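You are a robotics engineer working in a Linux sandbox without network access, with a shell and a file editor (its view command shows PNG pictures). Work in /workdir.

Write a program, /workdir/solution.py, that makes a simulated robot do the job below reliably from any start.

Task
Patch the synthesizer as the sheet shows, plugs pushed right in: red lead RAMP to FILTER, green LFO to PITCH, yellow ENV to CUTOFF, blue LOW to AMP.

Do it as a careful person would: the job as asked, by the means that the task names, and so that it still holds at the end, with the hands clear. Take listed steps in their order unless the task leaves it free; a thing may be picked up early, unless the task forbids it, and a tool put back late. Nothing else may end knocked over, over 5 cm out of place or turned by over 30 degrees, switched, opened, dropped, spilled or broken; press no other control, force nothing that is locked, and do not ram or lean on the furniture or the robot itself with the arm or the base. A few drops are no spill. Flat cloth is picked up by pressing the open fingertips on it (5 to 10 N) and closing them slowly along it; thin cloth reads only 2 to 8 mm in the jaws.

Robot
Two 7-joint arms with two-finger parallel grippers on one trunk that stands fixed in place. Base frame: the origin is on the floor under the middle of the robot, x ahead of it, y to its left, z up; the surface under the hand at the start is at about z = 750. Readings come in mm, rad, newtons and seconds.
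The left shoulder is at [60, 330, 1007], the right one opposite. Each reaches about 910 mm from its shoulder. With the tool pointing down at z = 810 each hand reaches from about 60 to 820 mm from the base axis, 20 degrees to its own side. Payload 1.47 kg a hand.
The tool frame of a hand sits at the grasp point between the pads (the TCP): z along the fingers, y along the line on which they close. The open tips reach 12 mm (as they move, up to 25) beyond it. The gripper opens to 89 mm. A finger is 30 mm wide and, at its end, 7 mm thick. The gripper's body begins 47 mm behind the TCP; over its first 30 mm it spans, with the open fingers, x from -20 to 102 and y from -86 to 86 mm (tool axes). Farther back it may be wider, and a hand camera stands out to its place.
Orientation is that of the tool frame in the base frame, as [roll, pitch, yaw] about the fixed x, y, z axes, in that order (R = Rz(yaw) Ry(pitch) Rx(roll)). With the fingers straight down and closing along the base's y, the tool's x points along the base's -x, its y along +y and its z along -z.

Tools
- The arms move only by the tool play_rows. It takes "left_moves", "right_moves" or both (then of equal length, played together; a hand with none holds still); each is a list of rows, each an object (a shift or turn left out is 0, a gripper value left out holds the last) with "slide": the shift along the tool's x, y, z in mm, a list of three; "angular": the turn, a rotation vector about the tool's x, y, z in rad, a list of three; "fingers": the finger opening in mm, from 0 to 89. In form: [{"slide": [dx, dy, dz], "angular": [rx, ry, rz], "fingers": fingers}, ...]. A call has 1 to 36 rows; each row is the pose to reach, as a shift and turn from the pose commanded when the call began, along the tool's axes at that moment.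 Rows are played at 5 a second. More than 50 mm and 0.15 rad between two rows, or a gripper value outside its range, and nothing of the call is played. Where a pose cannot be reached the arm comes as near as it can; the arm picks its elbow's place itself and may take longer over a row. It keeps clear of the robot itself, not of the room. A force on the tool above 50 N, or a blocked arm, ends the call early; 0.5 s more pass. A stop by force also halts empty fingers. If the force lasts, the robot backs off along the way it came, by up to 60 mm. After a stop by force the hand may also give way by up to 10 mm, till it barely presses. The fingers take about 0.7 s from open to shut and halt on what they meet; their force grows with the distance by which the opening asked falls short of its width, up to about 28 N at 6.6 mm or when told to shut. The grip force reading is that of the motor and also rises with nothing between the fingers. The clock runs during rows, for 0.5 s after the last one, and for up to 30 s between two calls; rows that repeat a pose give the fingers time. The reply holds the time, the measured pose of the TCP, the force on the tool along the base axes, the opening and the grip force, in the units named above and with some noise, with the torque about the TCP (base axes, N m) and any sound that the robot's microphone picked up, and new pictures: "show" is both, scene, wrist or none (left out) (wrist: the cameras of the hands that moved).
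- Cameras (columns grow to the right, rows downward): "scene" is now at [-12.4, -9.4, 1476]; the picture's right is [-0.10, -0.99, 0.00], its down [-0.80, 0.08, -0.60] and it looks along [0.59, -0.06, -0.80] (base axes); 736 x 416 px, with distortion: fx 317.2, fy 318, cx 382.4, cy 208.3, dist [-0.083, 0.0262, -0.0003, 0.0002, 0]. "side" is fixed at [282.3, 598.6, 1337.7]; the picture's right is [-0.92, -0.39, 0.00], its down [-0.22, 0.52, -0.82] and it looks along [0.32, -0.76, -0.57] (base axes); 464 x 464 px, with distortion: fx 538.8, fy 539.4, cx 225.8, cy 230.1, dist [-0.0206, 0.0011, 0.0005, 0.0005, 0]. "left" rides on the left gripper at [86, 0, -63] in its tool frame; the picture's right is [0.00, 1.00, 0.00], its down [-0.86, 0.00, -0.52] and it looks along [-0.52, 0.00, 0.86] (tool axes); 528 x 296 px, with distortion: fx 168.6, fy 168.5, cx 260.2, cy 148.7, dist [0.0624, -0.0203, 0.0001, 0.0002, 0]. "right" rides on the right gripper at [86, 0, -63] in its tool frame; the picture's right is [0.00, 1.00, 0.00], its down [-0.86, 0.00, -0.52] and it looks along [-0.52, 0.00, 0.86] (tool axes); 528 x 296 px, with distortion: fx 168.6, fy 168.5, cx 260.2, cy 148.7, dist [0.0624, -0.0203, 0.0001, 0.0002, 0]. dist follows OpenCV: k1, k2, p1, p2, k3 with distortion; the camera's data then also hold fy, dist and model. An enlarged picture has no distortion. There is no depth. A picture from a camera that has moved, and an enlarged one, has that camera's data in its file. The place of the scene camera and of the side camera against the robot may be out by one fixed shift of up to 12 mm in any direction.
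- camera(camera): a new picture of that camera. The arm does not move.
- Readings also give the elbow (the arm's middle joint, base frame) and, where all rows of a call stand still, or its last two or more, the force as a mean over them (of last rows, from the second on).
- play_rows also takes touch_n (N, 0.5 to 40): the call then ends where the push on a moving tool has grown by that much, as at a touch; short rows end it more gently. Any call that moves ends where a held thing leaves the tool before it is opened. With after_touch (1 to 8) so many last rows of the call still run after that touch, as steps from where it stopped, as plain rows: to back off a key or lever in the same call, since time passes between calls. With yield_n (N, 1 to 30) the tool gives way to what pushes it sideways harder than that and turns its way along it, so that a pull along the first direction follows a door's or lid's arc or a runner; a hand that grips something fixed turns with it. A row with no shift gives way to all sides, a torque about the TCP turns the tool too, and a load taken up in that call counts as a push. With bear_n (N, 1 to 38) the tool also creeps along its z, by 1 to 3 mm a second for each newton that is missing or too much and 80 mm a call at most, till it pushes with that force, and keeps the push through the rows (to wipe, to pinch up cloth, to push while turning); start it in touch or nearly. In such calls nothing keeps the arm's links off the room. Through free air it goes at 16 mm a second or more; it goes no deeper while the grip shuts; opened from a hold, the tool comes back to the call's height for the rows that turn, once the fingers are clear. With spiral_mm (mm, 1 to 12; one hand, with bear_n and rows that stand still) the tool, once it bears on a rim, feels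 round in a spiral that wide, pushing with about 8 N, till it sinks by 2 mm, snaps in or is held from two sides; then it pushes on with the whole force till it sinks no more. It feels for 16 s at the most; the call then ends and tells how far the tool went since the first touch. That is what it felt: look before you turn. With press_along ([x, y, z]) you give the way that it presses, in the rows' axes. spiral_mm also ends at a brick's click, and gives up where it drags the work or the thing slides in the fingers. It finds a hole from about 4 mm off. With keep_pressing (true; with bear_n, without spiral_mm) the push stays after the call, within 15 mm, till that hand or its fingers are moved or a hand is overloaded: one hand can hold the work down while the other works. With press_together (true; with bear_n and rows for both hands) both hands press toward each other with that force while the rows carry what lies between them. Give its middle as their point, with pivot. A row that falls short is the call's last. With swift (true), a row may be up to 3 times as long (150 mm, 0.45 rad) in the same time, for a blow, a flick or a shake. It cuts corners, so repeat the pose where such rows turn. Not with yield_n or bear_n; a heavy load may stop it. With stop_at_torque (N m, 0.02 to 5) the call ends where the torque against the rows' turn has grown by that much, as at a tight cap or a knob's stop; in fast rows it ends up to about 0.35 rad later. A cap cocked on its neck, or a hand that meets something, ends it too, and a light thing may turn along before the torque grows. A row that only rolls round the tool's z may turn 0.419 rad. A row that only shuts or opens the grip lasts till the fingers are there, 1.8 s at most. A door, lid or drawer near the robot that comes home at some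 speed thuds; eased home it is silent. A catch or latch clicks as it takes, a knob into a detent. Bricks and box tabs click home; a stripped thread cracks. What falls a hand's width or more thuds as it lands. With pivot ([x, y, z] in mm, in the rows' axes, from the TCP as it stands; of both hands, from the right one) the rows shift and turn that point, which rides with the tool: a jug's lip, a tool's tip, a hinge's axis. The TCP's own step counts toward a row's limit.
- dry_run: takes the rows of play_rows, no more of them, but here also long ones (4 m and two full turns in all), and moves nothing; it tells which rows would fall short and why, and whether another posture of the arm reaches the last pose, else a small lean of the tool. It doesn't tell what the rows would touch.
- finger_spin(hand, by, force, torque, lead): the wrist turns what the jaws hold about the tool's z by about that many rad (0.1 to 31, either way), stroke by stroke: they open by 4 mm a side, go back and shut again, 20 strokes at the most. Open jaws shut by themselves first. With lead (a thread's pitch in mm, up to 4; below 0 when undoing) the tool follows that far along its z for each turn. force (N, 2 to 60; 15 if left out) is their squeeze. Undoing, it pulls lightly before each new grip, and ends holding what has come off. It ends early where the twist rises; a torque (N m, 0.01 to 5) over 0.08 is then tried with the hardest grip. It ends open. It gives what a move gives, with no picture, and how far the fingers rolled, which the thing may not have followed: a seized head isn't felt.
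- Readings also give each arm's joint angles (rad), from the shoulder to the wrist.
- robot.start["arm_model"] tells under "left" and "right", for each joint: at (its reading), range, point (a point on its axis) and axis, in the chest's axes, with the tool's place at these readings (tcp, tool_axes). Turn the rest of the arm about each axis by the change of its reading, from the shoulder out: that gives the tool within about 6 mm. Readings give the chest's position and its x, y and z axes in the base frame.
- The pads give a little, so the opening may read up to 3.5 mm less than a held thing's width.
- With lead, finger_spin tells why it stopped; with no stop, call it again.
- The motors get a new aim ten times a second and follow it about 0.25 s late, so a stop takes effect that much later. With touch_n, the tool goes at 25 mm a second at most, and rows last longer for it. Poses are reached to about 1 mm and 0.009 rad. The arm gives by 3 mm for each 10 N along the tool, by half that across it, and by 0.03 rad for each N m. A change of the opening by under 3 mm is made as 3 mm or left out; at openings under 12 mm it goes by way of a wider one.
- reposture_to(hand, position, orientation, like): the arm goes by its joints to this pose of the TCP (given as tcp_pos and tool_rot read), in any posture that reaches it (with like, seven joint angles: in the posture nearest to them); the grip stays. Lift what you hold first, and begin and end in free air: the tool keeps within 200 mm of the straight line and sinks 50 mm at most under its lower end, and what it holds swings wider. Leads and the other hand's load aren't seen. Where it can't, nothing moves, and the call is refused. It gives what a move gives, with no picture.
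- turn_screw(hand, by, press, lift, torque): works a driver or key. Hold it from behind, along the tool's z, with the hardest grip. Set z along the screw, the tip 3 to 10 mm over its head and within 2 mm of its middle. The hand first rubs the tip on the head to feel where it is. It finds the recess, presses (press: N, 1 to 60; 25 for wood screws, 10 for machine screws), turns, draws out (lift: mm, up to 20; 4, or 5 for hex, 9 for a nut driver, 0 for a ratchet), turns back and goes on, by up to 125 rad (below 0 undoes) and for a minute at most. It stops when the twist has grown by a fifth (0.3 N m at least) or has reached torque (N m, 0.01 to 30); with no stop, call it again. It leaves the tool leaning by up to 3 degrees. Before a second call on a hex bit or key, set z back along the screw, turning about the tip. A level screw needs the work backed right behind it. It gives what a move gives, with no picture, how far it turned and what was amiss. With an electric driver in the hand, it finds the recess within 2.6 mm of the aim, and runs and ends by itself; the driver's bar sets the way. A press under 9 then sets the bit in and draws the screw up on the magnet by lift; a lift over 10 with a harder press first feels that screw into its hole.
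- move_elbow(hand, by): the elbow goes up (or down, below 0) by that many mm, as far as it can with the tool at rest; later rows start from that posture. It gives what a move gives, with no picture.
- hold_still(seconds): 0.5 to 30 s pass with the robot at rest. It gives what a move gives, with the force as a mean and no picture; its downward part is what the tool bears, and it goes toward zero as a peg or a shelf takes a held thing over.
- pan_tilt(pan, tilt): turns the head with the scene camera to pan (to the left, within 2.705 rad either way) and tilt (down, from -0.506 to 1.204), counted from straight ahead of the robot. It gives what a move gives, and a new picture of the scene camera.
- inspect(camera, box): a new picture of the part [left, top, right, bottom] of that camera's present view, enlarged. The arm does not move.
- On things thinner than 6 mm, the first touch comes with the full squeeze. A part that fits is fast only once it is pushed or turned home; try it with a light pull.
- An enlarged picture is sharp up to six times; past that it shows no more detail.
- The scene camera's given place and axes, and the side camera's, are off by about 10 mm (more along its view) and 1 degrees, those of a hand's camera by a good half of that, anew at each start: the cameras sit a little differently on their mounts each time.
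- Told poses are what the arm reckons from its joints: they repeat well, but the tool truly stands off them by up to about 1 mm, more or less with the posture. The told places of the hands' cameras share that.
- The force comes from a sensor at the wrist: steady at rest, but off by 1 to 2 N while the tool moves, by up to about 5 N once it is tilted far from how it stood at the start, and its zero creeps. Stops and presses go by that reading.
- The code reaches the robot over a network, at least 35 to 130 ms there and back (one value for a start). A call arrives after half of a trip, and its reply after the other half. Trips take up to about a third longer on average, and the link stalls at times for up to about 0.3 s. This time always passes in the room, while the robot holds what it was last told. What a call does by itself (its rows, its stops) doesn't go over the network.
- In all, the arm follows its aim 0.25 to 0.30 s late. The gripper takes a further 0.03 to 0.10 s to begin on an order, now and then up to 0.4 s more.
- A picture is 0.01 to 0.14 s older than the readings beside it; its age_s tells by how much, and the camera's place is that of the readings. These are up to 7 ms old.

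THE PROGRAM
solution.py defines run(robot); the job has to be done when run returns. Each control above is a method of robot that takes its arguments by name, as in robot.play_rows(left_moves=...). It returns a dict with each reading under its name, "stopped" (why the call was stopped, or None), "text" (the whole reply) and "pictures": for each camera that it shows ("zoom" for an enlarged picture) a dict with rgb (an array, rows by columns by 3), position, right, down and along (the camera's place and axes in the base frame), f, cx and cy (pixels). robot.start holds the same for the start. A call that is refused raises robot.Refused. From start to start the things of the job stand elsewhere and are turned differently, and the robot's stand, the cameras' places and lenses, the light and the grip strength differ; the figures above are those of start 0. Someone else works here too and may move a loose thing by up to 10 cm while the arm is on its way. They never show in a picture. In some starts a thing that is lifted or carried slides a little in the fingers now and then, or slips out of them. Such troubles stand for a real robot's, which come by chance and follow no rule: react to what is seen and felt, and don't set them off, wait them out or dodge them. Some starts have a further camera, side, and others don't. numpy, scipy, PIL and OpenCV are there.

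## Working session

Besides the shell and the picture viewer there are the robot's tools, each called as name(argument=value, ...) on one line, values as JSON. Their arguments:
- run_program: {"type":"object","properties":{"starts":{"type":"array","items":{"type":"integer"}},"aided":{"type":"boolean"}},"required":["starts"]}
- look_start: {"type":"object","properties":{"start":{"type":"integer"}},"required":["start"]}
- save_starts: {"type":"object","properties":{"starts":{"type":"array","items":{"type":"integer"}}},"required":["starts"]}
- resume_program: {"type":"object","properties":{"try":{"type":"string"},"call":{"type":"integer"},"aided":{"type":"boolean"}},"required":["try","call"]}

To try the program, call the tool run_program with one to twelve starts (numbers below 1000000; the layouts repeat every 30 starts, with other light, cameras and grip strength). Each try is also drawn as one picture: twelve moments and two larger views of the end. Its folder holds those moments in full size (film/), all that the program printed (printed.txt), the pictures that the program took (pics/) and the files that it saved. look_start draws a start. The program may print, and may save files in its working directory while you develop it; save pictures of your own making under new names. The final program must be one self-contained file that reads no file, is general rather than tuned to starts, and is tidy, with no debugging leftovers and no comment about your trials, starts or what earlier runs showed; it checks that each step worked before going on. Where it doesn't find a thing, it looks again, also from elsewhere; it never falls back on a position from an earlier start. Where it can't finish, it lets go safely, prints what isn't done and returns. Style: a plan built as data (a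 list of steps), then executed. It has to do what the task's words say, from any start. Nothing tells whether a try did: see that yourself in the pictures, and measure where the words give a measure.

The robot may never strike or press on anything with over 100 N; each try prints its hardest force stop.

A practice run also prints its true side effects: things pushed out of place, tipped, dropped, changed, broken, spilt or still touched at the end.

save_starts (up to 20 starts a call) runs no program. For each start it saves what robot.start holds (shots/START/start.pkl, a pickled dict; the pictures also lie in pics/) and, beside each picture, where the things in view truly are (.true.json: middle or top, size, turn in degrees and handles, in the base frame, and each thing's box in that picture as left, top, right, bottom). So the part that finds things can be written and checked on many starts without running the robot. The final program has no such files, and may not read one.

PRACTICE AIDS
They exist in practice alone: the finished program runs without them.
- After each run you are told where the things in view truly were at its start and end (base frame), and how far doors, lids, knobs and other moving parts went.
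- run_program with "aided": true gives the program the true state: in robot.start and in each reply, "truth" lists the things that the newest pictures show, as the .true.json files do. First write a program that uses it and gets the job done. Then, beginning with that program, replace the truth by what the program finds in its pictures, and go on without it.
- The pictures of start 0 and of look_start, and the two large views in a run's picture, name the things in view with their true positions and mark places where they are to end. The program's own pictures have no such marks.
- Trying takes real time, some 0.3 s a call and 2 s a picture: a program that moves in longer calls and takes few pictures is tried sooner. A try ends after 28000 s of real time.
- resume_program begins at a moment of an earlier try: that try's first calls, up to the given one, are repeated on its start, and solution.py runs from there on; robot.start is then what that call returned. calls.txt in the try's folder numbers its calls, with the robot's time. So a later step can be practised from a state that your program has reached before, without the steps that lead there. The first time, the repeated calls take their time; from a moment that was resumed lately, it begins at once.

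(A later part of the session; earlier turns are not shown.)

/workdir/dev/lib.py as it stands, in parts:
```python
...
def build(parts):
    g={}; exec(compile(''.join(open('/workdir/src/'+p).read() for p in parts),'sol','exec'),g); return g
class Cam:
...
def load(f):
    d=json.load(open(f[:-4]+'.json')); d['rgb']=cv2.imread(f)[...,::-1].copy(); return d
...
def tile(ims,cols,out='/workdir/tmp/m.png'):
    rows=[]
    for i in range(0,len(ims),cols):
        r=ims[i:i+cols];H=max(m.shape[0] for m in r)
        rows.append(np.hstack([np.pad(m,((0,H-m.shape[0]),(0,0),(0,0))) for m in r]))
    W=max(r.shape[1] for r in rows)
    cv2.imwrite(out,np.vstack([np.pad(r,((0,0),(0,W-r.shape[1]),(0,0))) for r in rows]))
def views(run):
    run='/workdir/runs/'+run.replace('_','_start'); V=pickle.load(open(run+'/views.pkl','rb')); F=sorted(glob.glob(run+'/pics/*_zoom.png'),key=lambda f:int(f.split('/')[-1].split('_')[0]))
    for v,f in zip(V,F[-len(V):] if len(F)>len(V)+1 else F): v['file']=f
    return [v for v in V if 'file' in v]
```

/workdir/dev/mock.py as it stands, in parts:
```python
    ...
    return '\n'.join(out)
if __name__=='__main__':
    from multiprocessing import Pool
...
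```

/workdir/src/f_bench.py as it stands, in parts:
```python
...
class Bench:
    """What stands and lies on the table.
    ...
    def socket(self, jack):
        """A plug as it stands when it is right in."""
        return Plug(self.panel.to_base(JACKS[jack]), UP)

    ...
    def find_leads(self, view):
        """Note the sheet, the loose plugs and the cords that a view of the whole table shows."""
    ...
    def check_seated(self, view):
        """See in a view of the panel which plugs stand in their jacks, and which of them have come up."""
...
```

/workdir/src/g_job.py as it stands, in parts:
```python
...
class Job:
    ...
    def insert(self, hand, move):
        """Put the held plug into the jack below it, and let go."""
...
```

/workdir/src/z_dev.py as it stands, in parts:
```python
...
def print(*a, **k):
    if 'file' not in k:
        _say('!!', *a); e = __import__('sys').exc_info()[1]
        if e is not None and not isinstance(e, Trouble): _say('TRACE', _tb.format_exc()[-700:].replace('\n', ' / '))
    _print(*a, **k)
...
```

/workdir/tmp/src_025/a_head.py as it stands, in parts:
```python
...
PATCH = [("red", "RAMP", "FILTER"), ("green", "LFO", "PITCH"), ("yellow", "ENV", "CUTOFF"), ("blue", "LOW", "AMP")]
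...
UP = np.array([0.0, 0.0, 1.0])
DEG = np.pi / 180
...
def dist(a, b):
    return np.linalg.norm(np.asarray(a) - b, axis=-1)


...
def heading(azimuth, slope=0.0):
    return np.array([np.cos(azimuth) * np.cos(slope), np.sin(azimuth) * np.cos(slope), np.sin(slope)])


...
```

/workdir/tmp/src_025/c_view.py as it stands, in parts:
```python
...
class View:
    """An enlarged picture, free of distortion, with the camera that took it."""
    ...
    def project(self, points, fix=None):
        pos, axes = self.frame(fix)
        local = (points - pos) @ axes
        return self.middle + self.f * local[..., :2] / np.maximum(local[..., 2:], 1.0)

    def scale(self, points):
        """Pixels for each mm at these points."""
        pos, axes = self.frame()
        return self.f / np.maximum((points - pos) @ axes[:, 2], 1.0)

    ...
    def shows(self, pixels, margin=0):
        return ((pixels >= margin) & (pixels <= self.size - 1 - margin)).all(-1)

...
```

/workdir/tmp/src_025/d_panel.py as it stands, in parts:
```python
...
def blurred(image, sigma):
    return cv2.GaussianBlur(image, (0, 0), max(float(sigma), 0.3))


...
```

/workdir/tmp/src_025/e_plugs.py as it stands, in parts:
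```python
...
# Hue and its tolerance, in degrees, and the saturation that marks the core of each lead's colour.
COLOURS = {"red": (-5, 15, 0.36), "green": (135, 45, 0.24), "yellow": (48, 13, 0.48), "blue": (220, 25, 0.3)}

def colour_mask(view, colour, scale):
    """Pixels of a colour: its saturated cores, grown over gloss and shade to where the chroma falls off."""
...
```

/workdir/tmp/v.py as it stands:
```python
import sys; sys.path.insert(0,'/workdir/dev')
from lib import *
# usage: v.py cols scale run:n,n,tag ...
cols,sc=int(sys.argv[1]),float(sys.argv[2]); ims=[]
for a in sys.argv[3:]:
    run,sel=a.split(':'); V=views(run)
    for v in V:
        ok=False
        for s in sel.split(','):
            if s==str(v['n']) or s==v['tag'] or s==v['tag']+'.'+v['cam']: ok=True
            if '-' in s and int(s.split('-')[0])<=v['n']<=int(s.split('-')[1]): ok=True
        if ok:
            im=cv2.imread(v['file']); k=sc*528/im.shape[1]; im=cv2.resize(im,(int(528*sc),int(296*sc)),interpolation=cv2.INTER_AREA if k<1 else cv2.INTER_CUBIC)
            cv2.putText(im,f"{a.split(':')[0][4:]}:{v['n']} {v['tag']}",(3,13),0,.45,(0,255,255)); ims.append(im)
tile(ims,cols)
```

View /workdir/tmp/m.png

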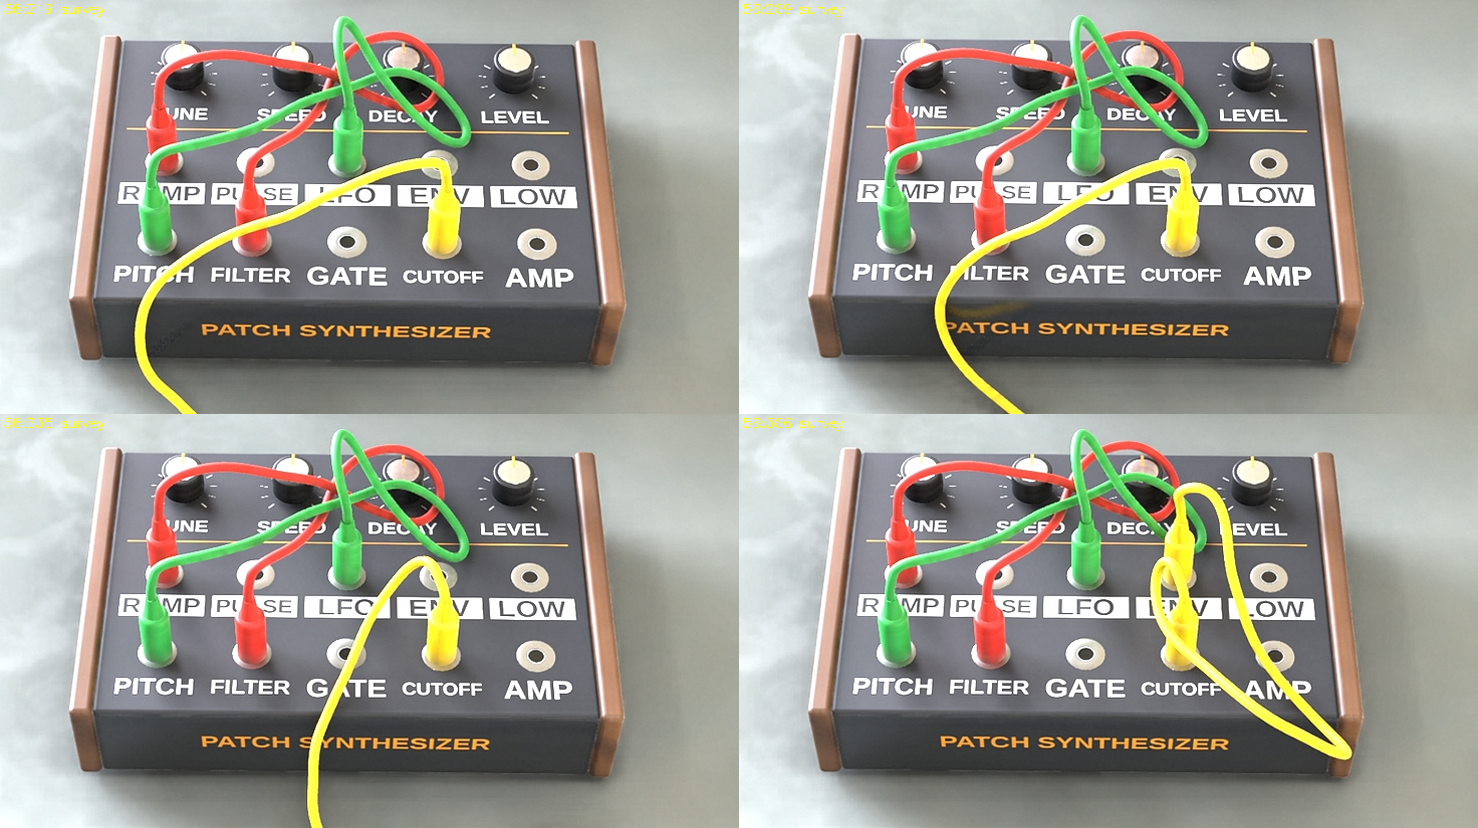

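```bash
cd /workdir; cat dev/lib.py; cat tmp/s.py
```

```text
import sys,json,glob,pickle,cv2,numpy as np,time
np.set_printoptions(precision=2,suppress=True,linewidth=200)
def build(parts):
    g={}; exec(compile(''.join(open('/workdir/src/'+p).read() for p in parts),'sol','exec'),g); return g
class Cam:
    def __init__(s,name): s.name=name; s.fix=np.zeros(6); s.doubt=np.array([10,10,30,.0175,.0175,.0175])*(1 if name=='scene' else .6)
def load(f):
    d=json.load(open(f[:-4]+'.json')); d['rgb']=cv2.imread(f)[...,::-1].copy(); return d
def draw(G,im,view,plug,col=(255,255,255),k=1):
    s=G['Silhouette'].__new__(G['Silhouette']); s.view=view
    side,back=s.bearings(plug); along,radius,angle=G['OUTLINE'].T[:,:,None]
    P=plug.shoulder+along*plug.tail+radius*(np.cos(angle)*side+np.sin(angle)*back)
    for p in view.project(np.vstack([P,plug.shoulder-30*plug.tail])): cv2.circle(im,tuple(int(round(c)) for c in ((p+.5)*k-.5)*8),6,col,-1,cv2.LINE_AA,3)
def tile(ims,cols,out='/workdir/tmp/m.png'):
    rows=[]
    for i in range(0,len(ims),cols):
        r=ims[i:i+cols];H=max(m.shape[0] for m in r)
        rows.append(np.hstack([np.pad(m,((0,H-m.shape[0]),(0,0),(0,0))) for m in r]))
    W=max(r.shape[1] for r in rows)
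    cv2.imwrite(out,np.vstack([np.pad(r,((0,0),(0,W-r.shape[1]),(0,0))) for r in rows]))
def views(run):
    run='/workdir/runs/'+run.replace('_','_start'); V=pickle.load(open(run+'/views.pkl','rb')); F=sorted(glob.glob(run+'/pics/*_zoom.png'),key=lambda f:int(f.split('/')[-1].split('_')[0]))
    for v,f in zip(V,F[-len(V):] if len(F)>len(V)+1 else F): v['file']=f
    return [v for v in V if 'file' in v]
import sys,re; sys.path.insert(0,'/workdir/dev')
from lib import *
G=build(['a_head.py','b_arm.py','c_view.py','d_panel.py','e_plugs.py','f_bench.py']); globals().update(G)
def mk(v):
    c=Cam(v['cam']); c.fix=v['fix']; return View(c,load(v['file']))
IN,OUT=[],[]
for run in sys.argv[1:]:
    V=[v for v in views(run) if v['tag']=='survey']
    P=np.array([v['panel'][0] for v in V[1::2]]); print(run[4:],np.ptp(P,axis=0)*[1,1,57],end='; ')
    for v in V[1::2]:
        b=Bench(0); b.panel.pose,b.panel.z=v['panel']; view=mk(v)
        S={c:Silhouette(view,c,b.socket('LFO').shoulder) for c in COLOURS}
        for colour,*jacks in PATCH:
            for j in jacks:
                plug=b.socket(j); c=plug.shoulder+6.5*UP
                seated=any(dist(t['centre'],c)<5 for t in v['truth'] if t['name']==colour+' plug')
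                side,_=S[colour].bearings(plug)
                pts=spine(plug,np.linspace(1,BARREL-2,10))[:,None]+np.outer((-4,-2,0,2,4),side)
                D={c:s.depth(pts) for c,s in S.items()}
                own=D[colour]<0; hid=np.min([d for c,d in D.items() if c!=colour],0)<1.0
                bare=(~own&~hid)
                (IN if seated else OUT).append((round(float(own.sum()/max((own|bare).sum(),1)),2),round(float(own.mean()),2),run[4:],v['n'],j))
print(); print(len(IN),sorted(IN)[:14]); print(len(OUT),sorted(OUT)[::-1][:14])
```

```bash
cd /workdir; cat > tmp/mk1.py <<'E'
import sys; sys.path.insert(0,'/workdir/dev')
from lib import *
G=build(['a_head.py','b_arm.py','c_view.py','d_panel.py','e_plugs.py','f_bench.py']); globals().update(G)
def mk(v):
    c=Cam(v['cam']); c.fix=v['fix']; return View(c,load(v['file']))
ims=[]
for a in sys.argv[2:]:
  run,ns=a.split(':')
  for v in views(run):
    if str(v['n']) in ns.split(','):
        b=Bench(0); b.panel.pose,b.panel.z=v['panel']; view=mk(v)
        m=colour_mask(view,sys.argv[1],view.scale(b.socket('LFO').shoulder))
        p=view.project(b.socket('CUTOFF').shoulder+25*UP).astype(int); r=70
        im=view.rgb[...,::-1].copy(); im2=im.copy(); im2[m>0]=(255,0,255)
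        c=lambda im:cv2.resize(im[p[1]-r:p[1]+r,p[0]-r:p[0]+r],None,fx=2.5,fy=2.5,interpolation=cv2.INTER_NEAREST)
        ims+= [c(im),c(im2)]
        print(view.rgb[p[1]+6,p[0]-16:p[0]+17:2].T)
        print(np.median(view.rgb.reshape(-1,3),0))
tile(ims,4)
E
python3 tmp/mk1.py yellow 027_56:219,269,335,366
```

```text
[[141 255 255 253 255 254 255 255 255 255 255 255 255 255 254 255 119]
 [139 255 255 255 255 254 255 255 255 255 255 255 255 255 255 255 115]
 [ 89 106  70  55  53  49  51  57  64  72  73  75  75  75  80 126  79]]
[147. 146. 136.]
[[255 254 254 253 255 251 255 255 255 254 255 255 253 255 100 109 109]
 [255 254 255 254 254 243 255 255 255 254 254 255 253 255  96 108 110]
 [180 126  90  64  49  39  48  51  56  61  65  62  64 141  83 113 115]]
[146. 145. 136.]
[[133 255 253 255 254 255 255 255 254 255 255 255 255 255 253 255 111]
 [129 255 253 255 254 255 255 255 254 255 255 255 255 255 253 255 106]
 [ 73  95  56  48  48  55  58  63  68  77  81  84  83  78  78 128  77]]
[147. 145. 136.]
[[255 254 255 255 251 254 251 253 252 255 255 254 255 254 255 255 141]
 [254 254 254 253 228 214 207 211 216 232 246 253 255 255 255 252 136]
 [158 108  75  62  44  45  45  51  55  67  71  73  75  69  71 106  91]]
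[149. 147. 136.]
```

View /workdir/tmp/m.png

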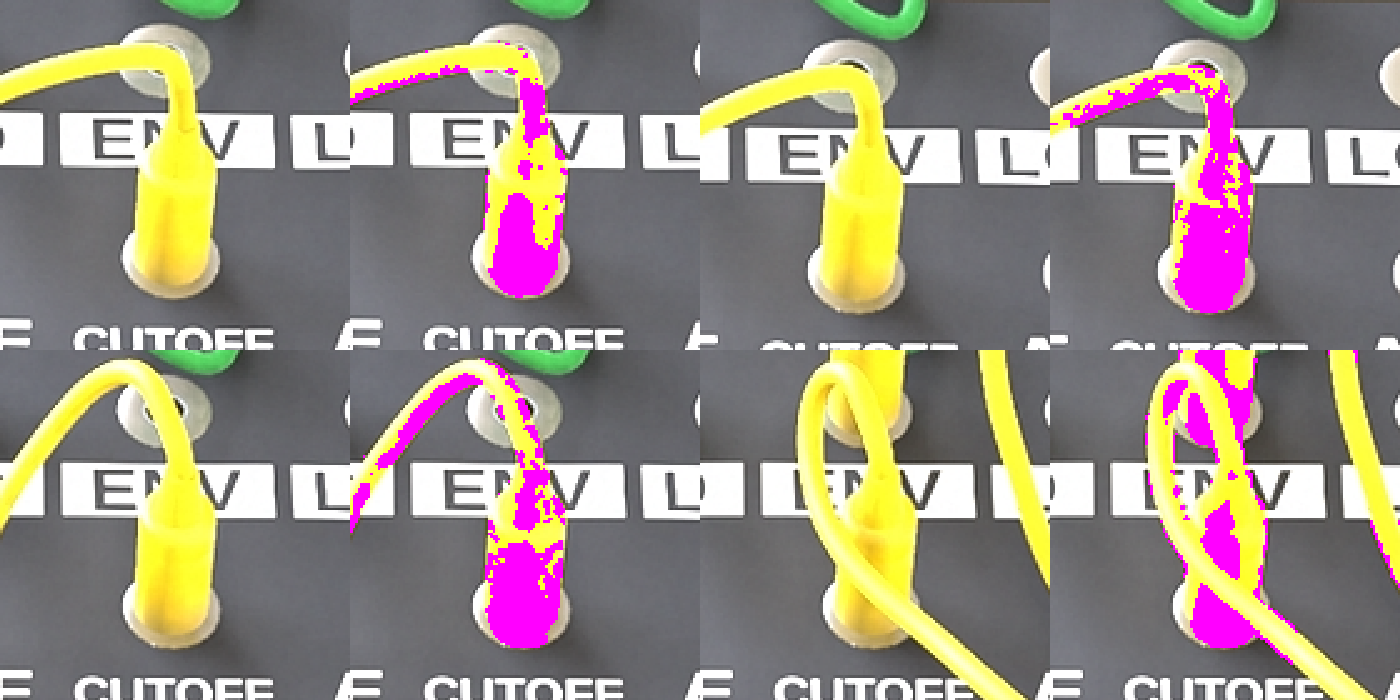

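```bash
cd /workdir; ls dev tmp/*.py; ls shots | wc -l; ls shots | tr '\n' ' '; nproc
```

```text
tmp/b.py
tmp/c.py
tmp/dbg.py
tmp/fh.py
tmp/g.py
tmp/h.py
tmp/h2.py
tmp/h3.py
tmp/j.py
tmp/j2.py
tmp/kin.py
tmp/lay.py
tmp/mk1.py
tmp/mont.py
tmp/mp.py
tmp/ov.py
tmp/ov2.py
tmp/ov3.py
tmp/p.py
tmp/s.py
tmp/sol_022.py
tmp/sol_025.py
tmp/t.py
tmp/t2.py
tmp/v.py
tmp/w.py
tmp/x_peck.py
tmp/x_tilt.py

dev:
b0.py
e1.py
e2.py
k0.py
lib.py
mk.sh
mock.py
30
0 1 10 11 12 13 14 15 16 17 18 19 2 20 21 22 23 24 25 26 27 28 29 3 4 5 6 7 8 9 2
```

```bash
cd /workdir; cat dev/e2.py; cat dev/b0.py; cat tmp/mp.py
```

```text
import os
def run(robot):
    N=int(os.getcwd().split('start')[-1]); mode='ABC'[N//30]
    bot=Bot(robot)
    T=robot.start['truth']
    sy=[t for t in T if t['name']=='patch synthesizer'][0]
    yaw=np.radians(sy['yaw']+90); Rz=Rot.from_euler('z',yaw).as_matrix(); C=np.array([*sy['centre'][:2],750.])
    def state(w):
        T=robot.inspect(camera='scene',box=[230,130,530,300])['truth']
        print(w,[(t['name'],t['centre'],t.get('yaw'),t.get('tilt')) for t in T if t['name'] in ('patch synthesizer',c+' plug')])
    c,h,o,s=('green','left','right',1) if N%30 in (17,28,5) else ('yellow','right','left',-1)
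    t=sorted([t for t in T if t['name']==c+' plug'],key=lambda t:s*t['centre'][1])[0 if mode=='A' else 1]
    psi=np.radians(t['yaw']-90); u=np.array([np.cos(psi),np.sin(psi),0]); sh=np.array(t['centre'])-6.5*u
    g=grip_point(0); R=tool_axes(psi,0)
    bot.move(o,np.array([400,-s*330,1050.]))
    bot.joints(h,bot.arm[h].solve(sh+[0,0,150]-R@g,R,[0.5,0,0,2,0,1.3,0])[0][0])
    bot.move(h,sh-R@g,R,28); bot.move(h,f=0,hold=2); bot.tell(h,'shut')
    p=sh-R@g
    if mode=='A':
        loc=Rz.T@(sh-C); k=max(0,max((-84-loc[0])/(Rz.T@u)[0],(abs(loc[1])-129)/max(1e-3,-s*(Rz.T@u)[1]))-50)
        for i in range(1,13):
            bot.move(h,p+u*k*min(1,i/3)+[0,0,30*i],R,step=10); bot.tell(h,'lift')
            if bot.now['stopped']: break
            if i in (8,10): state('s')
        state('end')
        return
    Ro=tool_axes(yaw+np.pi,0)
    if mode=='B':
        P=C+Rz@[-82-16,-s*124,42]
        bot.joints(o,bot.arm[o].solve(P-Rz[:,0]*10+[0,0,100],Ro,bot.q(o))[0][0])
        bot.move(o,P-Rz[:,0]*10,Ro,30); robot.camera(camera=o)
        bot.move(o,P+Rz[:,0]*6,Ro,step=1.5,touch_n=2); bot.tell(o,'touch'); print(Rz.T@(bot.pose(o)[0]-C))
        bot.move(o,f=0,hold=3); bot.tell(o,'shut'); robot.camera(camera=o)
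        P=bot.pose(o)[0]
        for z in (4,8,12): bot.move(o,P+[0,0,z],step=2); bot.tell(o,'up')
        state('up')
    else:
        P=C+Rz@[-82-16,-s*60,65]
        bot.joints(o,bot.arm[o].solve(P-Rz[:,0]*10+[0,0,100],Ro,bot.q(o))[0][0])
        bot.move(o,P-Rz[:,0]*10,Ro,40); robot.camera(camera=o)
        bot.move(o,P+Rz[:,0]*6,Ro,step=1.5,touch_n=2); bot.tell(o,'touch'); print(Rz.T@(bot.pose(o)[0]-C))
        P=bot.pose(o)[0]
        for z in (0,4,8,12): bot.move(o,P+[0,0,z]+Rz[:,0]*(4+z*.8),step=1.5); bot.tell(o,'up')
        state('up')
    for k in range(1,6):
        bot.move(h,p+[0,0,15]+(-u*.8+Rz[:,1]*s*.6)*40*k,R,step=10); bot.tell(h,'pull'); bot.tell(o,'     hold')
    state('pulled')
    bot.move(o,P,step=2); bot.move(o,f=30); state('end')
LEAN=np.radians(15)
class Bot:
    def __init__(s,robot):
        s.r=robot; s.now=robot.start; s.arm={h:Arm(robot.start,h) for h in ('left','right')}
    def pose(s,h): return np.array(s.now[h+'_tcp_pos'],float), Rot.from_euler('xyz',s.now[h+'_tool_rot']).as_matrix()
    def q(s,h): return np.array(s.now[h+'_joint angles'])
    def tell(s,h,w=''):
        n=s.now; print(w,n['time'],n[h+'_tcp_pos'],'F',n[h+'_wrist_force'],'T',n[h+'_wrist_torque'],'op',n[h+'_opening'],n[h+'_grasp_force'],n['stopped'],{k:v for k,v in n.items() if not any(x in k for x in ('left_','right_','chest','head','truth','pictures','text','time','stopped','joints allow'))})
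    def joints(s,h,q):
        p,R,_,_=s.arm[h].forward(q)
        s.now=s.r.reposture_to(hand=h,position=list(p[0]),orientation=list(Rot.from_matrix(R[0]).as_euler('xyz')),like=list(q))
        print('   joints',s.now['time'],np.abs(s.q(h)-q).max().round(3),s.now['stopped'])
    def move(s,h,p=None,R=None,f=None,step=30,hold=2,**kw):
        p0,R0=s.pose(h); p=p0 if p is None else p; R=R0 if R is None else R
        d=R0.T@(np.array(p)-p0); w=Rot.from_matrix(R0.T@R).as_rotvec()
        n=int(max(np.linalg.norm(d)/step,np.linalg.norm(w)/0.12))+1
        rows=[dict(slide=list(d*(i+1)/n),angular=list(w*(i+1)/n)) for i in range(n)]
        if f is not None:
            for r in rows: r['fingers']=f
        rows+= [rows[-1]]*hold
        s.now=s.r.play_rows(**{h+'_moves':rows},**kw)
def grip_point(e):
    u=-16*np.cos(e)-24.5*np.sin(e)-6; w=16*np.sin(e)+24.5*np.cos(e)-6
    return np.array([u*np.cos(e)+w*np.sin(e),0,-u*np.sin(e)+w*np.cos(e)])
def plan(bot,h,sh,psi,jack,az,e=LEAN):
    A=bot.arm[h]; g=grip_point(e); rng=np.random.default_rng(0)
    R=tool_axes(az,np.pi/2-e); top=jack+[0,0,70]
    seeds=rng.uniform([-.3,0,-1,1,-3,.4,-3],[1.5,1,1,2.8,3,1.8,3],(120,7))
    q,ok=A.solve(top-R@g,R,seeds); q=q[ok&(q[:,5]>.3)]
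    best=None
    d0=(psi-az+np.pi)%(2*np.pi)-np.pi
    for d in (d0,d0-2*np.pi*np.sign(d0)):
        qs=[q];good=np.ones(len(q),bool)
        for t in np.linspace(0,1,25)[1:]:
            R=tool_axes(az+d*t,np.pi/2*(1-t)-e); p=top+(sh+[0,0,90]-top)*t+[0,0,60*np.sin(np.pi*t)]
            qq,ok=A.solve(p-R@g,R,qs[-1],12); good&=ok&(np.abs(qq-qs[-1]).max(1)<.6); qs.append(qq)
        qs=np.array(qs)[::-1]
        cost=np.abs(np.diff(qs,axis=0)).sum((0,2))+2*np.abs(qs[:,:,2]).max(0)+1e3*~good
        i=cost.argmin()
        if best is None or cost[i]<best[0]: best=cost[i],qs[:,i]
    print('plan',best[0],best[1][0],best[1][-1])
    return best[1] if best[0]<1e3 else None
import sys,re; sys.path.insert(0,'/workdir/dev')
from lib import *
G=build(['a_head.py','b_arm.py','c_view.py','d_panel.py','e_plugs.py','f_bench.py']); globals().update(G)
def mk(v):
    c=Cam(v['cam']); c.fix=v['fix']; return View(c,load(v['file']))
run,colour=sys.argv[1:3]; ns=[int(a) for a in sys.argv[3:]]
vs=[v for v in views(run) if ns[0]<=v['n']<=ns[1] and v['tag']=='pick_up']
t=[t for t in vs[0]['truth'] if t['name']==colour+' plug']; print([(x['centre'],x['yaw'],x['tilt']) for x in t])
x=min(t,key=lambda x:x['centre'][2]); tail=heading((x['yaw']-90)*DEG); g=Plug(np.array(x['centre'])-6.5*tail,tail)
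ss=[Silhouette(mk(v),colour,g.shoulder) for v in vs]
print([[ (round(l,2),p.shoulder.round()) for l,p in spot_plugs(s,lambda _:750.)] for s in ss])
p,m=fit_plug(ss,g,lying_on(750,10,0.4)); print(p,m,[s.likeness(p) for s in ss])
```

```bash
cd /workdir; cat > tmp/hue.py <<'E'
# hue / saturation of the plug pixels, by colour, over all runs with truth
import sys,os; sys.path.insert(0,'/workdir/dev')
from lib import *
G=build(['a_head.py','b_arm.py','c_view.py','d_panel.py','e_plugs.py','f_bench.py']); globals().update(G)
def mk(v):
    c=Cam(v['cam']); c.fix=v['fix']; return View(c,load(v['file']))
R={c:[] for c in COLOURS}
for d in sorted(glob.glob('/workdir/runs/02[2-7]_start*')):
    run=os.path.basename(d).replace('_start','_')
    try: V=views(run)
    except Exception: continue
    for v in V:
        if v['tag'] not in ('survey','pick_up','aim') or not v['truth']: continue
        view=mk(v); image=blurred(view.rgb.astype(np.float32),0.7)
        grey=np.median(image[::4,::4].reshape(-1,3),0)+5
        h,s,val=cv2.split(cv2.cvtColor(image*np.clip(grey.mean()/grey,0.85,1.2),cv2.COLOR_RGB2HSV))
        for t in v['truth']:
            if not t['name'].endswith(' plug'): continue
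            c=t['name'].split()[0]
            if t['tilt']<8: tail=UP
            elif t['tilt']>82: tail=heading((t['yaw']-90)*DEG)
            else: continue
            P=np.array(t['centre'])+np.outer(np.linspace(-1,18,8),tail)
            px=view.project(P)
            if not view.shows(px,3).all() or view.scale(P[0])<0.5: continue
            x,y=px.round().astype(int).T
            dh=(h[y,x]-COLOURS[c][0]+180)%360-180
            ok=(abs(dh)<COLOURS[c][1]+14)&(s[y,x]>0.2)
            if ok.sum()>=7: R[c].append((float(np.median(dh[ok]))+COLOURS[c][0],float(np.median(s[y,x][ok])),run,v['n'],v['cam']))
for c,r in R.items():
    a=np.array([x[:2] for x in r]); print(c,len(r),COLOURS[c],'hue',np.percentile(a[:,0],[0,.5,2,50,98,99.5,100]),'sat',np.percentile(a[:,1],[0,.5,2,50]))
    print('   ',[(round(x[0]),)+x[2:] for x in sorted(r)[:3]],[(round(x[0]),)+x[2:] for x in sorted(r)[-3:]])
E
time python3 tmp/hue.py
```

```text
red 2087 (-5, 15, 0.36) hue [-2.27 -1.3   0.28  2.99  5.93  7.56 12.03] sat [0.49 0.57 0.61 0.78]
    [(-2, '025_5', 495, 'scene'), (-2, '025_5', 435, 'scene'), (-2, '025_5', 476, 'scene')] [(9, '027_51', 360, 'right'), (9, '027_36', 247, 'scene'), (12, '027_51', 258, 'scene')]
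green 2101 (135, 45, 0.24) hue [104.34 113.45 116.51 127.67 133.04 135.31 144.97] sat [0.4  0.45 0.49 0.61]
    [(104, '025_24', 381, 'right'), (106, '027_49', 303, 'right'), (107, '022_13', 391, 'right')] [(142, '027_56', 371, 'right'), (145, '022_5', 271, 'right'), (145, '022_5', 262, 'right')]
yellow 2017 (48, 13, 0.48) hue [23.37 43.44 44.45 47.32 60.39 64.39 67.48] sat [0.45 0.48 0.56 0.83]
    [(23, '025_10', 99, 'right'), (24, '025_10', 98, 'right'), (38, '027_51', 334, 'left')] [(67, '027_35', 60, 'left'), (67, '027_35', 92, 'left'), (67, '025_13', 61, 'left')]
blue 1396 (220, 25, 0.3) hue [215.26 215.78 216.69 225.   227.21 227.71 229.  ] sat [0.53 0.55 0.56 0.71]
    [(215, '027_56', 35, 'scene'), (216, '027_56', 109, 'scene'), (216, '027_56', 295, 'scene')] [(228, '022_11', 179, 'right'), (229, '027_40', 415, 'right'), (229, '027_51', 389, 'right')]
real	0m39.345s
user	0m32.957s
sys	0m2.744s
```

```bash
cd /workdir; cat > tmp/reg.py <<'E'
# regression of the survey (loose plugs + seated check) on stored views, for several colour tables
import sys,os; sys.path.insert(0,'/workdir/dev')
from lib import *
from multiprocessing import Pool
G=build(['a_head.py','b_arm.py','c_view.py','d_panel.py','e_plugs.py','f_bench.py']); globals().update(G)
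def mk(v):
    c=Cam(v['cam']); c.fix=v['fix']; return View(c,load(v['file']))
def job(a):
    run,table=a; G['COLOURS'].update(table); out=[]
    V=[v for v in views(run) if v['tag']=='survey']
    for w,v in list(zip(V[0::2],V[1::2])):
        if not v['truth']: continue
        b=Bench(0); b.panel.pose,b.panel.z=v['panel']
        for colour,*jacks in PATCH:
            for j in jacks:
                if any(dist(t['centre'],b.socket(j).shoulder+6.5*UP)<5 for t in v['truth'] if t['name']==colour+' plug'): b.entered[j]=colour; b.home.add(j)
        true=dict(b.entered); b.check_seated(mk(v))
        for j in true:
            if j not in b.home: out.append(('forgot',run,v['n'],j))
        b.seated=true; b.find_leads(mk(w))
        for c in COLOURS:
            T=[t for t in w['truth'] if t['name']==c+' plug' and not any(dist(t['centre'],b.socket(j).shoulder+6.5*UP)<5 for j in true)]
            for t in T:
                d=[(dist(p.shoulder+6.5*p.tail,t['centre']),p.tail@heading((t['yaw']-90)*DEG)) for p in b.loose[c]]
                out.append(('ok' if any(x<14 and y>.9 for x,y in d) else 'missed',run,w['n'],c))
            for p in b.loose[c]:
                if not any(dist(p.shoulder+6.5*p.tail,t['centre'])<25 for t in T): out.append(('false',run,w['n'],c))
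    return out
if __name__=='__main__':
    runs=[os.path.basename(d).replace('_start','_') for d in sorted(glob.glob('/workdir/runs/'+sys.argv[1]+'_start*'))]
    for table in map(eval,sys.argv[2:]):
        with Pool(2) as P: R=sum(P.map(job,[(r,table) for r in runs]),[])
        print(table,Counter((r[0],r[3]) for r in R if r[0]!='ok'),sum(r[0]=='ok' for r in R))
        print('  ',' '.join(f"{r[0][:2]}:{r[1]}:{r[2]}{r[3][0]}" for r in R if r[0]!='ok'))
E
time python3 tmp/reg.py '02[57]' '{}' '{"yellow":(55,19,.48),"red":(-3,16,.36)}'
```

```text
{} Counter({('missed', 'yellow'): 42, ('missed', 'blue'): 38, ('missed', 'red'): 29, ('missed', 'green'): 28, ('false', 'yellow'): 14, ('false', 'blue'): 11, ('forgot', 'CUTOFF'): 9, ('forgot', 'ENV'): 9, ('false', 'red'): 6, ('false', 'green'): 4}) 1090
   mi:025_1:74r mi:025_1:116r mi:025_1:187g mi:025_1:292y mi:025_1:302y mi:025_1:372b mi:025_10:194g mi:025_10:194y mi:025_10:294y mi:025_10:332y mi:025_10:416r mi:025_10:416g mi:025_10:416g fa:025_10:416g mi:025_10:416y mi:025_10:440r mi:025_10:440r fa:025_10:440r fa:025_10:440r mi:025_10:440g mi:025_10:440g fa:025_10:440g fa:025_10:440g mi:025_10:440y mi:025_12:183g mi:025_12:253y mi:025_12:323b mi:025_13:74r mi:025_13:190g mi:025_13:301y mi:025_13:338y mi:025_13:412b mi:025_13:445b mi:025_15:110r mi:025_15:140r mi:025_15:359b mi:025_2:74r mi:025_21:74r mi:025_21:177g mi:025_21:310b mi:025_21:310b mi:025_21:415b mi:025_21:516b mi:025_21:516b mi:025_21:550b mi:025_21:599b mi:025_21:599b fa:025_21:599b mi:025_21:734b fa:025_21:734b mi:025_24:73r mi:025_24:98r mi:025_24:129r mi:025_24:320y mi:025_24:320y mi:025_24:361y mi:025_24:544y mi:025_24:687b mi:025_5:74r mi:025_5:162g mi:025_5:204g mi:025_5:291y mi:025_5:291y mi:025_5:326r mi:025_5:326r fa:025_5:326r mi:025_5:326g mi:025_5:326g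 mi:025_5:326y mi:025_5:326y fa:025_5:326y mi:025_5:381y fa:025_5:381y mi:025_5:435r mi:025_5:435r mi:025_5:435g mi:025_5:435g mi:025_5:435y mi:025_5:457y mi:025_5:457y fa:025_5:457y fa:025_5:457y mi:025_5:467y mi:025_5:467y fa:025_5:467y fa:025_5:467y mi:025_5:476y mi:025_5:476y fa:025_5:476y fa:025_5:476y mi:025_5:486y mi:025_5:486y fa:025_5:486y fa:025_5:486y mi:025_5:495y mi:025_5:495y fa:025_5:495y fa:025_5:495y mi:025_5:539r mi:025_5:539r fa:025_5:539r mi:025_5:539g mi:025_5:539y mi:025_5:539y fa:025_5:539y fa:025_5:539y mi:025_7:74r mi:025_7:184g mi:025_7:342y mi:025_7:411b mi:025_8:182g mi:025_8:213r mi:025_8:213r fa:025_8:213r fa:025_8:213r mi:025_8:213g mi:025_8:213g fa:025_8:213g mi:025_8:291y mi:025_8:291y mi:025_8:341y mi:025_8:341y mi:025_8:506b mi:025_8:543b mi:025_8:580b mi:025_8:617b mi:025_8:653b mi:025_8:690b mi:027_34:74r mi:027_34:299y mi:027_34:371b mi:027_35:73r mi:027_36:74r mi:027_36:298b mi:027_36:337b mi:027_38:35g mi:027_38:288b mi:027_40:188r mi:027_40:188g mi:027_40:188g mi:027_40:208g mi:027_40:241g mi:027_40:352y mi:027_49:285b mi:027_51:75r mi:027_51:148g mi:027_51:328b fa:027_51:328b mi:027_51:338b mi:027_51:377b fa:027_51:377b mi:027_51:385b fa:027_51:385b mi:027_51:406b fa:027_51:406b mi:027_51:431b fa:027_51:431b mi:027_51:464b fa:027_51:464b mi:027_51:499b fa:027_51:499b mi:027_51:533b fa:027_51:533b mi:027_51:553b fa:027_51:553b mi:027_54:186g mi:027_55:286b fo:027_56:219C mi:027_56:268r mi:027_56:268g mi:027_56:268y mi:027_56:295y mi:027_56:334y fo:027_56:366E fo:027_56:366C fo:027_56:376E fo:027_56:376C fo:027_56:387E fo:027_56:387C fo:027_56:433E fo:027_56:441E fo:027_56:441C fo:027_56:449E fo:027_56:449C fo:027_56:457E fo:027_56:457C fo:027_56:465E fo:027_56:465C fo:027_56:473E fo:027_56:473C
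{'yellow': (55, 19, 0.48), 'red': (-3, 16, 0.36)} Counter({('missed', 'yellow'): 39, ('missed', 'blue'): 38, ('missed', 'red'): 29, ('missed', 'green'): 28, ('false', 'yellow'): 14, ('false', 'blue'): 11, ('false', 'red'): 7, ('false', 'green'): 4}) 1093
   mi:025_1:74r mi:025_1:116r mi:025_1:187g mi:025_1:292y mi:025_1:302y mi:025_1:372b mi:025_10:194g mi:025_10:332y mi:025_10:416r mi:025_10:416g mi:025_10:416g fa:025_10:416g mi:025_10:416y mi:025_10:440r mi:025_10:440r fa:025_10:440r fa:025_10:440r mi:025_10:440g mi:025_10:440g fa:025_10:440g fa:025_10:440g mi:025_10:440y mi:025_12:183g mi:025_12:253y mi:025_12:323b mi:025_13:74r mi:025_13:190g mi:025_13:301y mi:025_13:412b mi:025_13:445b mi:025_15:110r mi:025_15:140r mi:025_15:359b mi:025_2:74r mi:025_21:74r mi:025_21:177g mi:025_21:310b mi:025_21:310b mi:025_21:415b mi:025_21:516b mi:025_21:516b mi:025_21:550b mi:025_21:599b mi:025_21:599b fa:025_21:599b mi:025_21:734b fa:025_21:734b mi:025_24:73r mi:025_24:98r mi:025_24:129r mi:025_24:320y mi:025_24:320y mi:025_24:361y mi:025_24:544y mi:025_24:687b mi:025_5:74r mi:025_5:162g mi:025_5:204g mi:025_5:291y mi:025_5:291y mi:025_5:326r mi:025_5:326r fa:025_5:326r mi:025_5:326g mi:025_5:326g mi:025_5:326y mi:025_5:326y fa:025_5:326y mi:025_5:381y fa:025_5:381y mi:025_5:435r mi:025_5:435r mi:025_5:435g mi:025_5:435g mi:025_5:435y mi:025_5:457y mi:025_5:457y fa:025_5:457y fa:025_5:457y mi:025_5:467y mi:025_5:467y fa:025_5:467y fa:025_5:467y mi:025_5:476y mi:025_5:476y fa:025_5:476y fa:025_5:476y mi:025_5:486y mi:025_5:486y fa:025_5:486y fa:025_5:486y mi:025_5:495y mi:025_5:495y fa:025_5:495y fa:025_5:495y mi:025_5:539r mi:025_5:539r fa:025_5:539r mi:025_5:539g mi:025_5:539y mi:025_5:539y fa:025_5:539y fa:025_5:539y mi:025_7:74r mi:025_7:184g mi:025_7:342y mi:025_7:411b mi:025_8:182g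 mi:025_8:213r mi:025_8:213r fa:025_8:213r fa:025_8:213r mi:025_8:213g mi:025_8:213g fa:025_8:213g mi:025_8:291y mi:025_8:291y mi:025_8:341y mi:025_8:341y mi:025_8:506b mi:025_8:543b mi:025_8:580b mi:025_8:617b mi:025_8:653b mi:025_8:690b mi:027_34:74r mi:027_34:299y mi:027_34:371b mi:027_35:73r mi:027_36:74r mi:027_36:298b mi:027_36:337b mi:027_38:35g mi:027_38:288b mi:027_40:188r fa:027_40:188r mi:027_40:188g mi:027_40:188g mi:027_40:208g mi:027_40:241g mi:027_40:352y mi:027_49:285b mi:027_51:75r mi:027_51:148g mi:027_51:328b fa:027_51:328b mi:027_51:338b mi:027_51:377b fa:027_51:377b mi:027_51:385b fa:027_51:385b mi:027_51:406b fa:027_51:406b mi:027_51:431b fa:027_51:431b mi:027_51:464b fa:027_51:464b mi:027_51:499b fa:027_51:499b mi:027_51:533b fa:027_51:533b mi:027_51:553b fa:027_51:553b mi:027_54:186g mi:027_55:286b mi:027_56:268r mi:027_56:268g mi:027_56:268y mi:027_56:295y mi:027_56:334y
real	2m12.301s
user	3m57.453s
sys	0m21.582s
```

```bash
cd /workdir; python3 tmp/v.py 3 1.0 027_51:328,333,334,338,377,385,406,431,464,499,533,553
```

```text
(no output)
```

View /workdir/tmp/m.png

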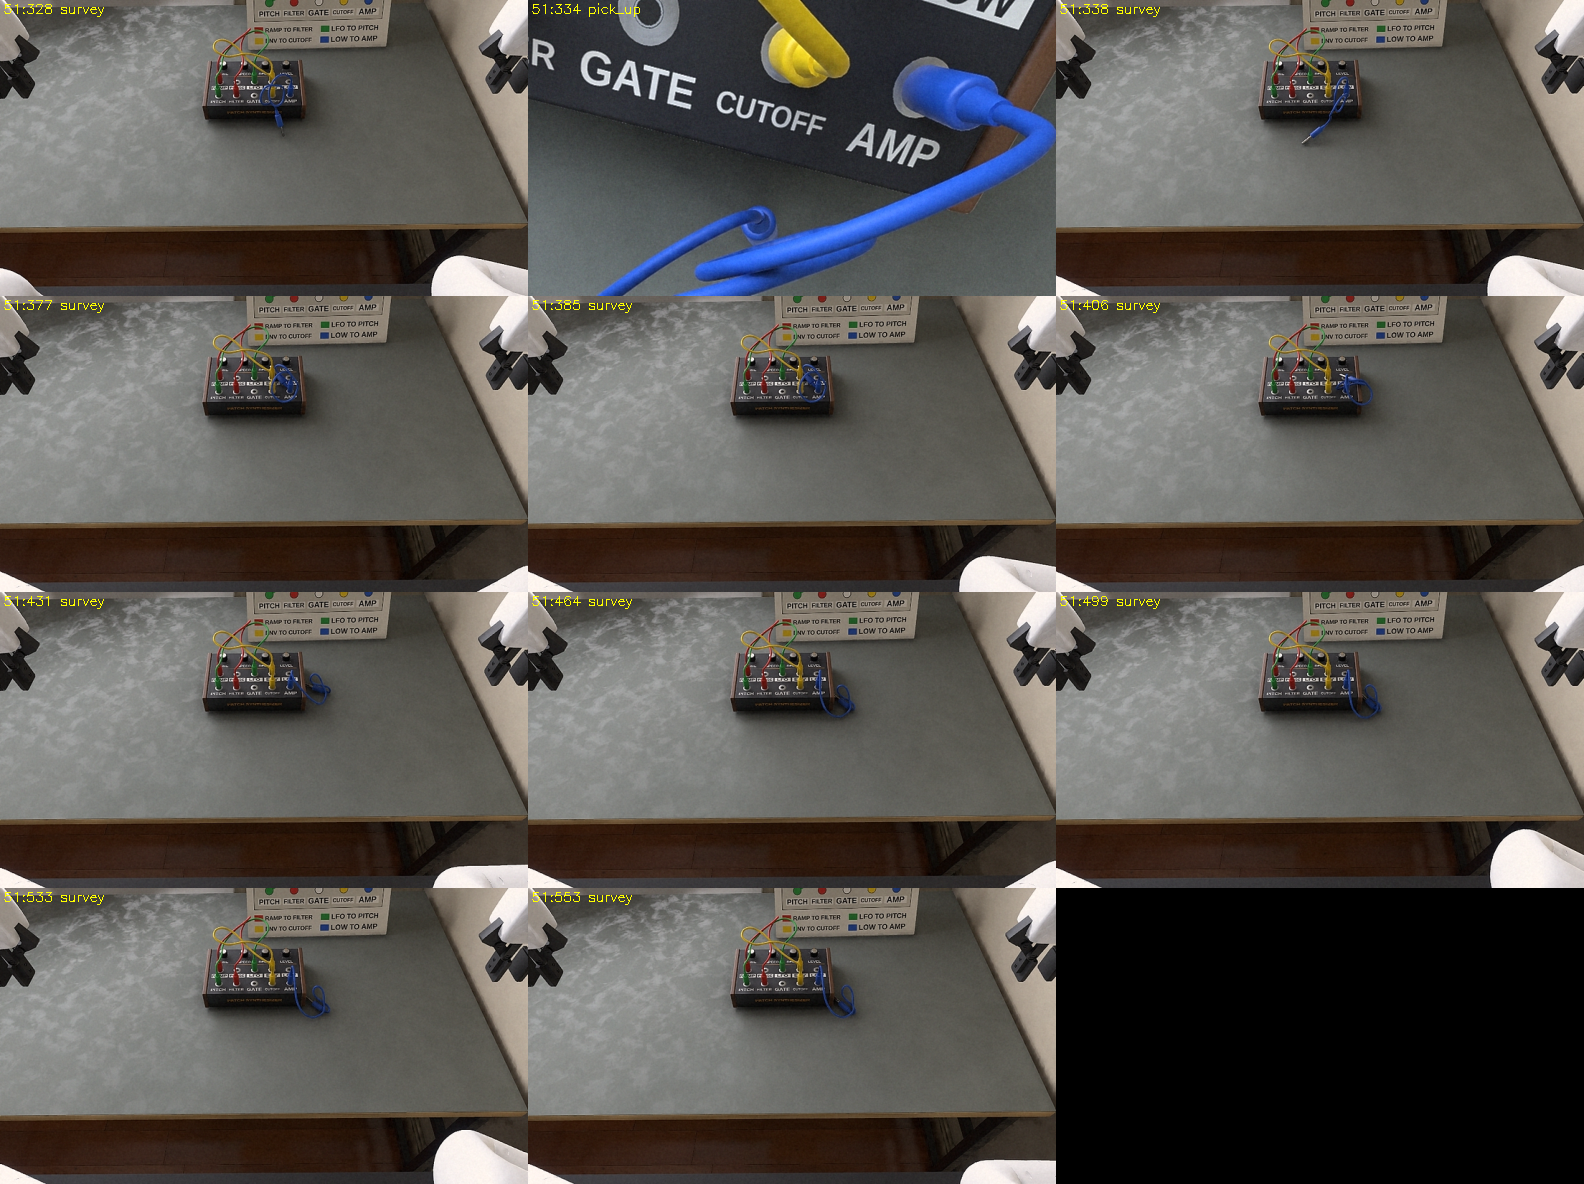

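```bash
cd /workdir; sed -i 's/"yellow": (48, 13, 0.48)/"yellow": (55, 19, 0.48)/; s/"red": (-5, 15, 0.36)/"red": (-4, 15, 0.36)/' src/e_plugs.py; python3 - <<'E'
import sys; sys.path.insert(0,'/workdir/dev')
from lib import *
print([(v['n'],v['tag'],v['cam'][0]) for v in views('027_51') if v['n']>285])
E
python3 - <<'E'
import sys; sys.path.insert(0,'/workdir/dev')
from lib import *
ims=[]
for run,ns in (('027_51',(34,289,328,338,431,464,499,533)),):
  for v in views(run):
    if v['n'] in ns:
        im=cv2.imread(v['file']); H,W=im.shape[:2]
        c=im[int(H*.08):int(H*.52),int(W*.44):int(W*.76)]; c=cv2.resize(c,None,fx=390/c.shape[1],fy=390/c.shape[1],interpolation=cv2.INTER_CUBIC); cv2.putText(c,str(v['n']),(3,13),0,.45,(0,255,255)); ims.append(c)
tile(ims,4)
E
```

```text
[(289, 'survey', 's'), (290, 'survey', 's'), (293, 'pick_up', 'r'), (295, 'pick_up', 'r'), (299, 'pick_up', 'r'), (314, 'aim', 'r'), (315, 'aim', 'r'), (328, 'survey', 's'), (329, 'survey', 's'), (332, 'pick_up', 'l'), (334, 'pick_up', 'l'), (338, 'survey', 's'), (339, 'survey', 's'), (342, 'pick_up', 'r'), (344, 'pick_up', 'r'), (351, 'pick_up', 'r'), (359, 'aim', 'r'), (360, 'aim', 'r'), (367, 'push_home', 'r'), (377, 'survey', 's'), (378, 'survey', 's'), (381, 'pinch', 'r'), (385, 'survey', 's'), (386, 'survey', 's'), (389, 'pick_up', 'r'), (391, 'pick_up', 'r'), (397, 'pick_up', 'r'), (406, 'survey', 's'), (407, 'survey', 's'), (410, 'pick_up', 'r'), (412, 'pick_up', 'r'), (416, 'pick_up', 'r'), (431, 'survey', 's'), (432, 'survey', 's'), (451, 'aim', 'r'), (452, 'aim', 'r'), (464, 'survey', 's'), (465, 'survey', 's'), (485, 'aim', 'r'), (486, 'aim', 'r'), (499, 'survey', 's'), (500, 'survey', 's'), (519, 'aim', 'r'), (520, 'aim', 'r'), (533, 'survey', 's'), (534, 'survey', 's'), (537, 'pick_up',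 'r'), (539, 'pick_up', 'r'), (545, 'pick_up', 'r'), (553, 'survey', 's'), (554, 'survey', 's'), (557, 'pick_up', 'r'), (559, 'pick_up', 'r'), (566, 'pick_up', 'r'), (572, 'survey', 's'), (573, 'survey', 's'), (576, 'pick_up', 'r'), (578, 'pick_up', 'r'), (584, 'pick_up', 'r'), (590, 'survey', 's'), (591, 'survey', 's'), (594, 'pick_up', 'r'), (596, 'pick_up', 'r'), (602, 'pick_up', 'r'), (606, 'survey', 's'), (607, 'survey', 's')]
```

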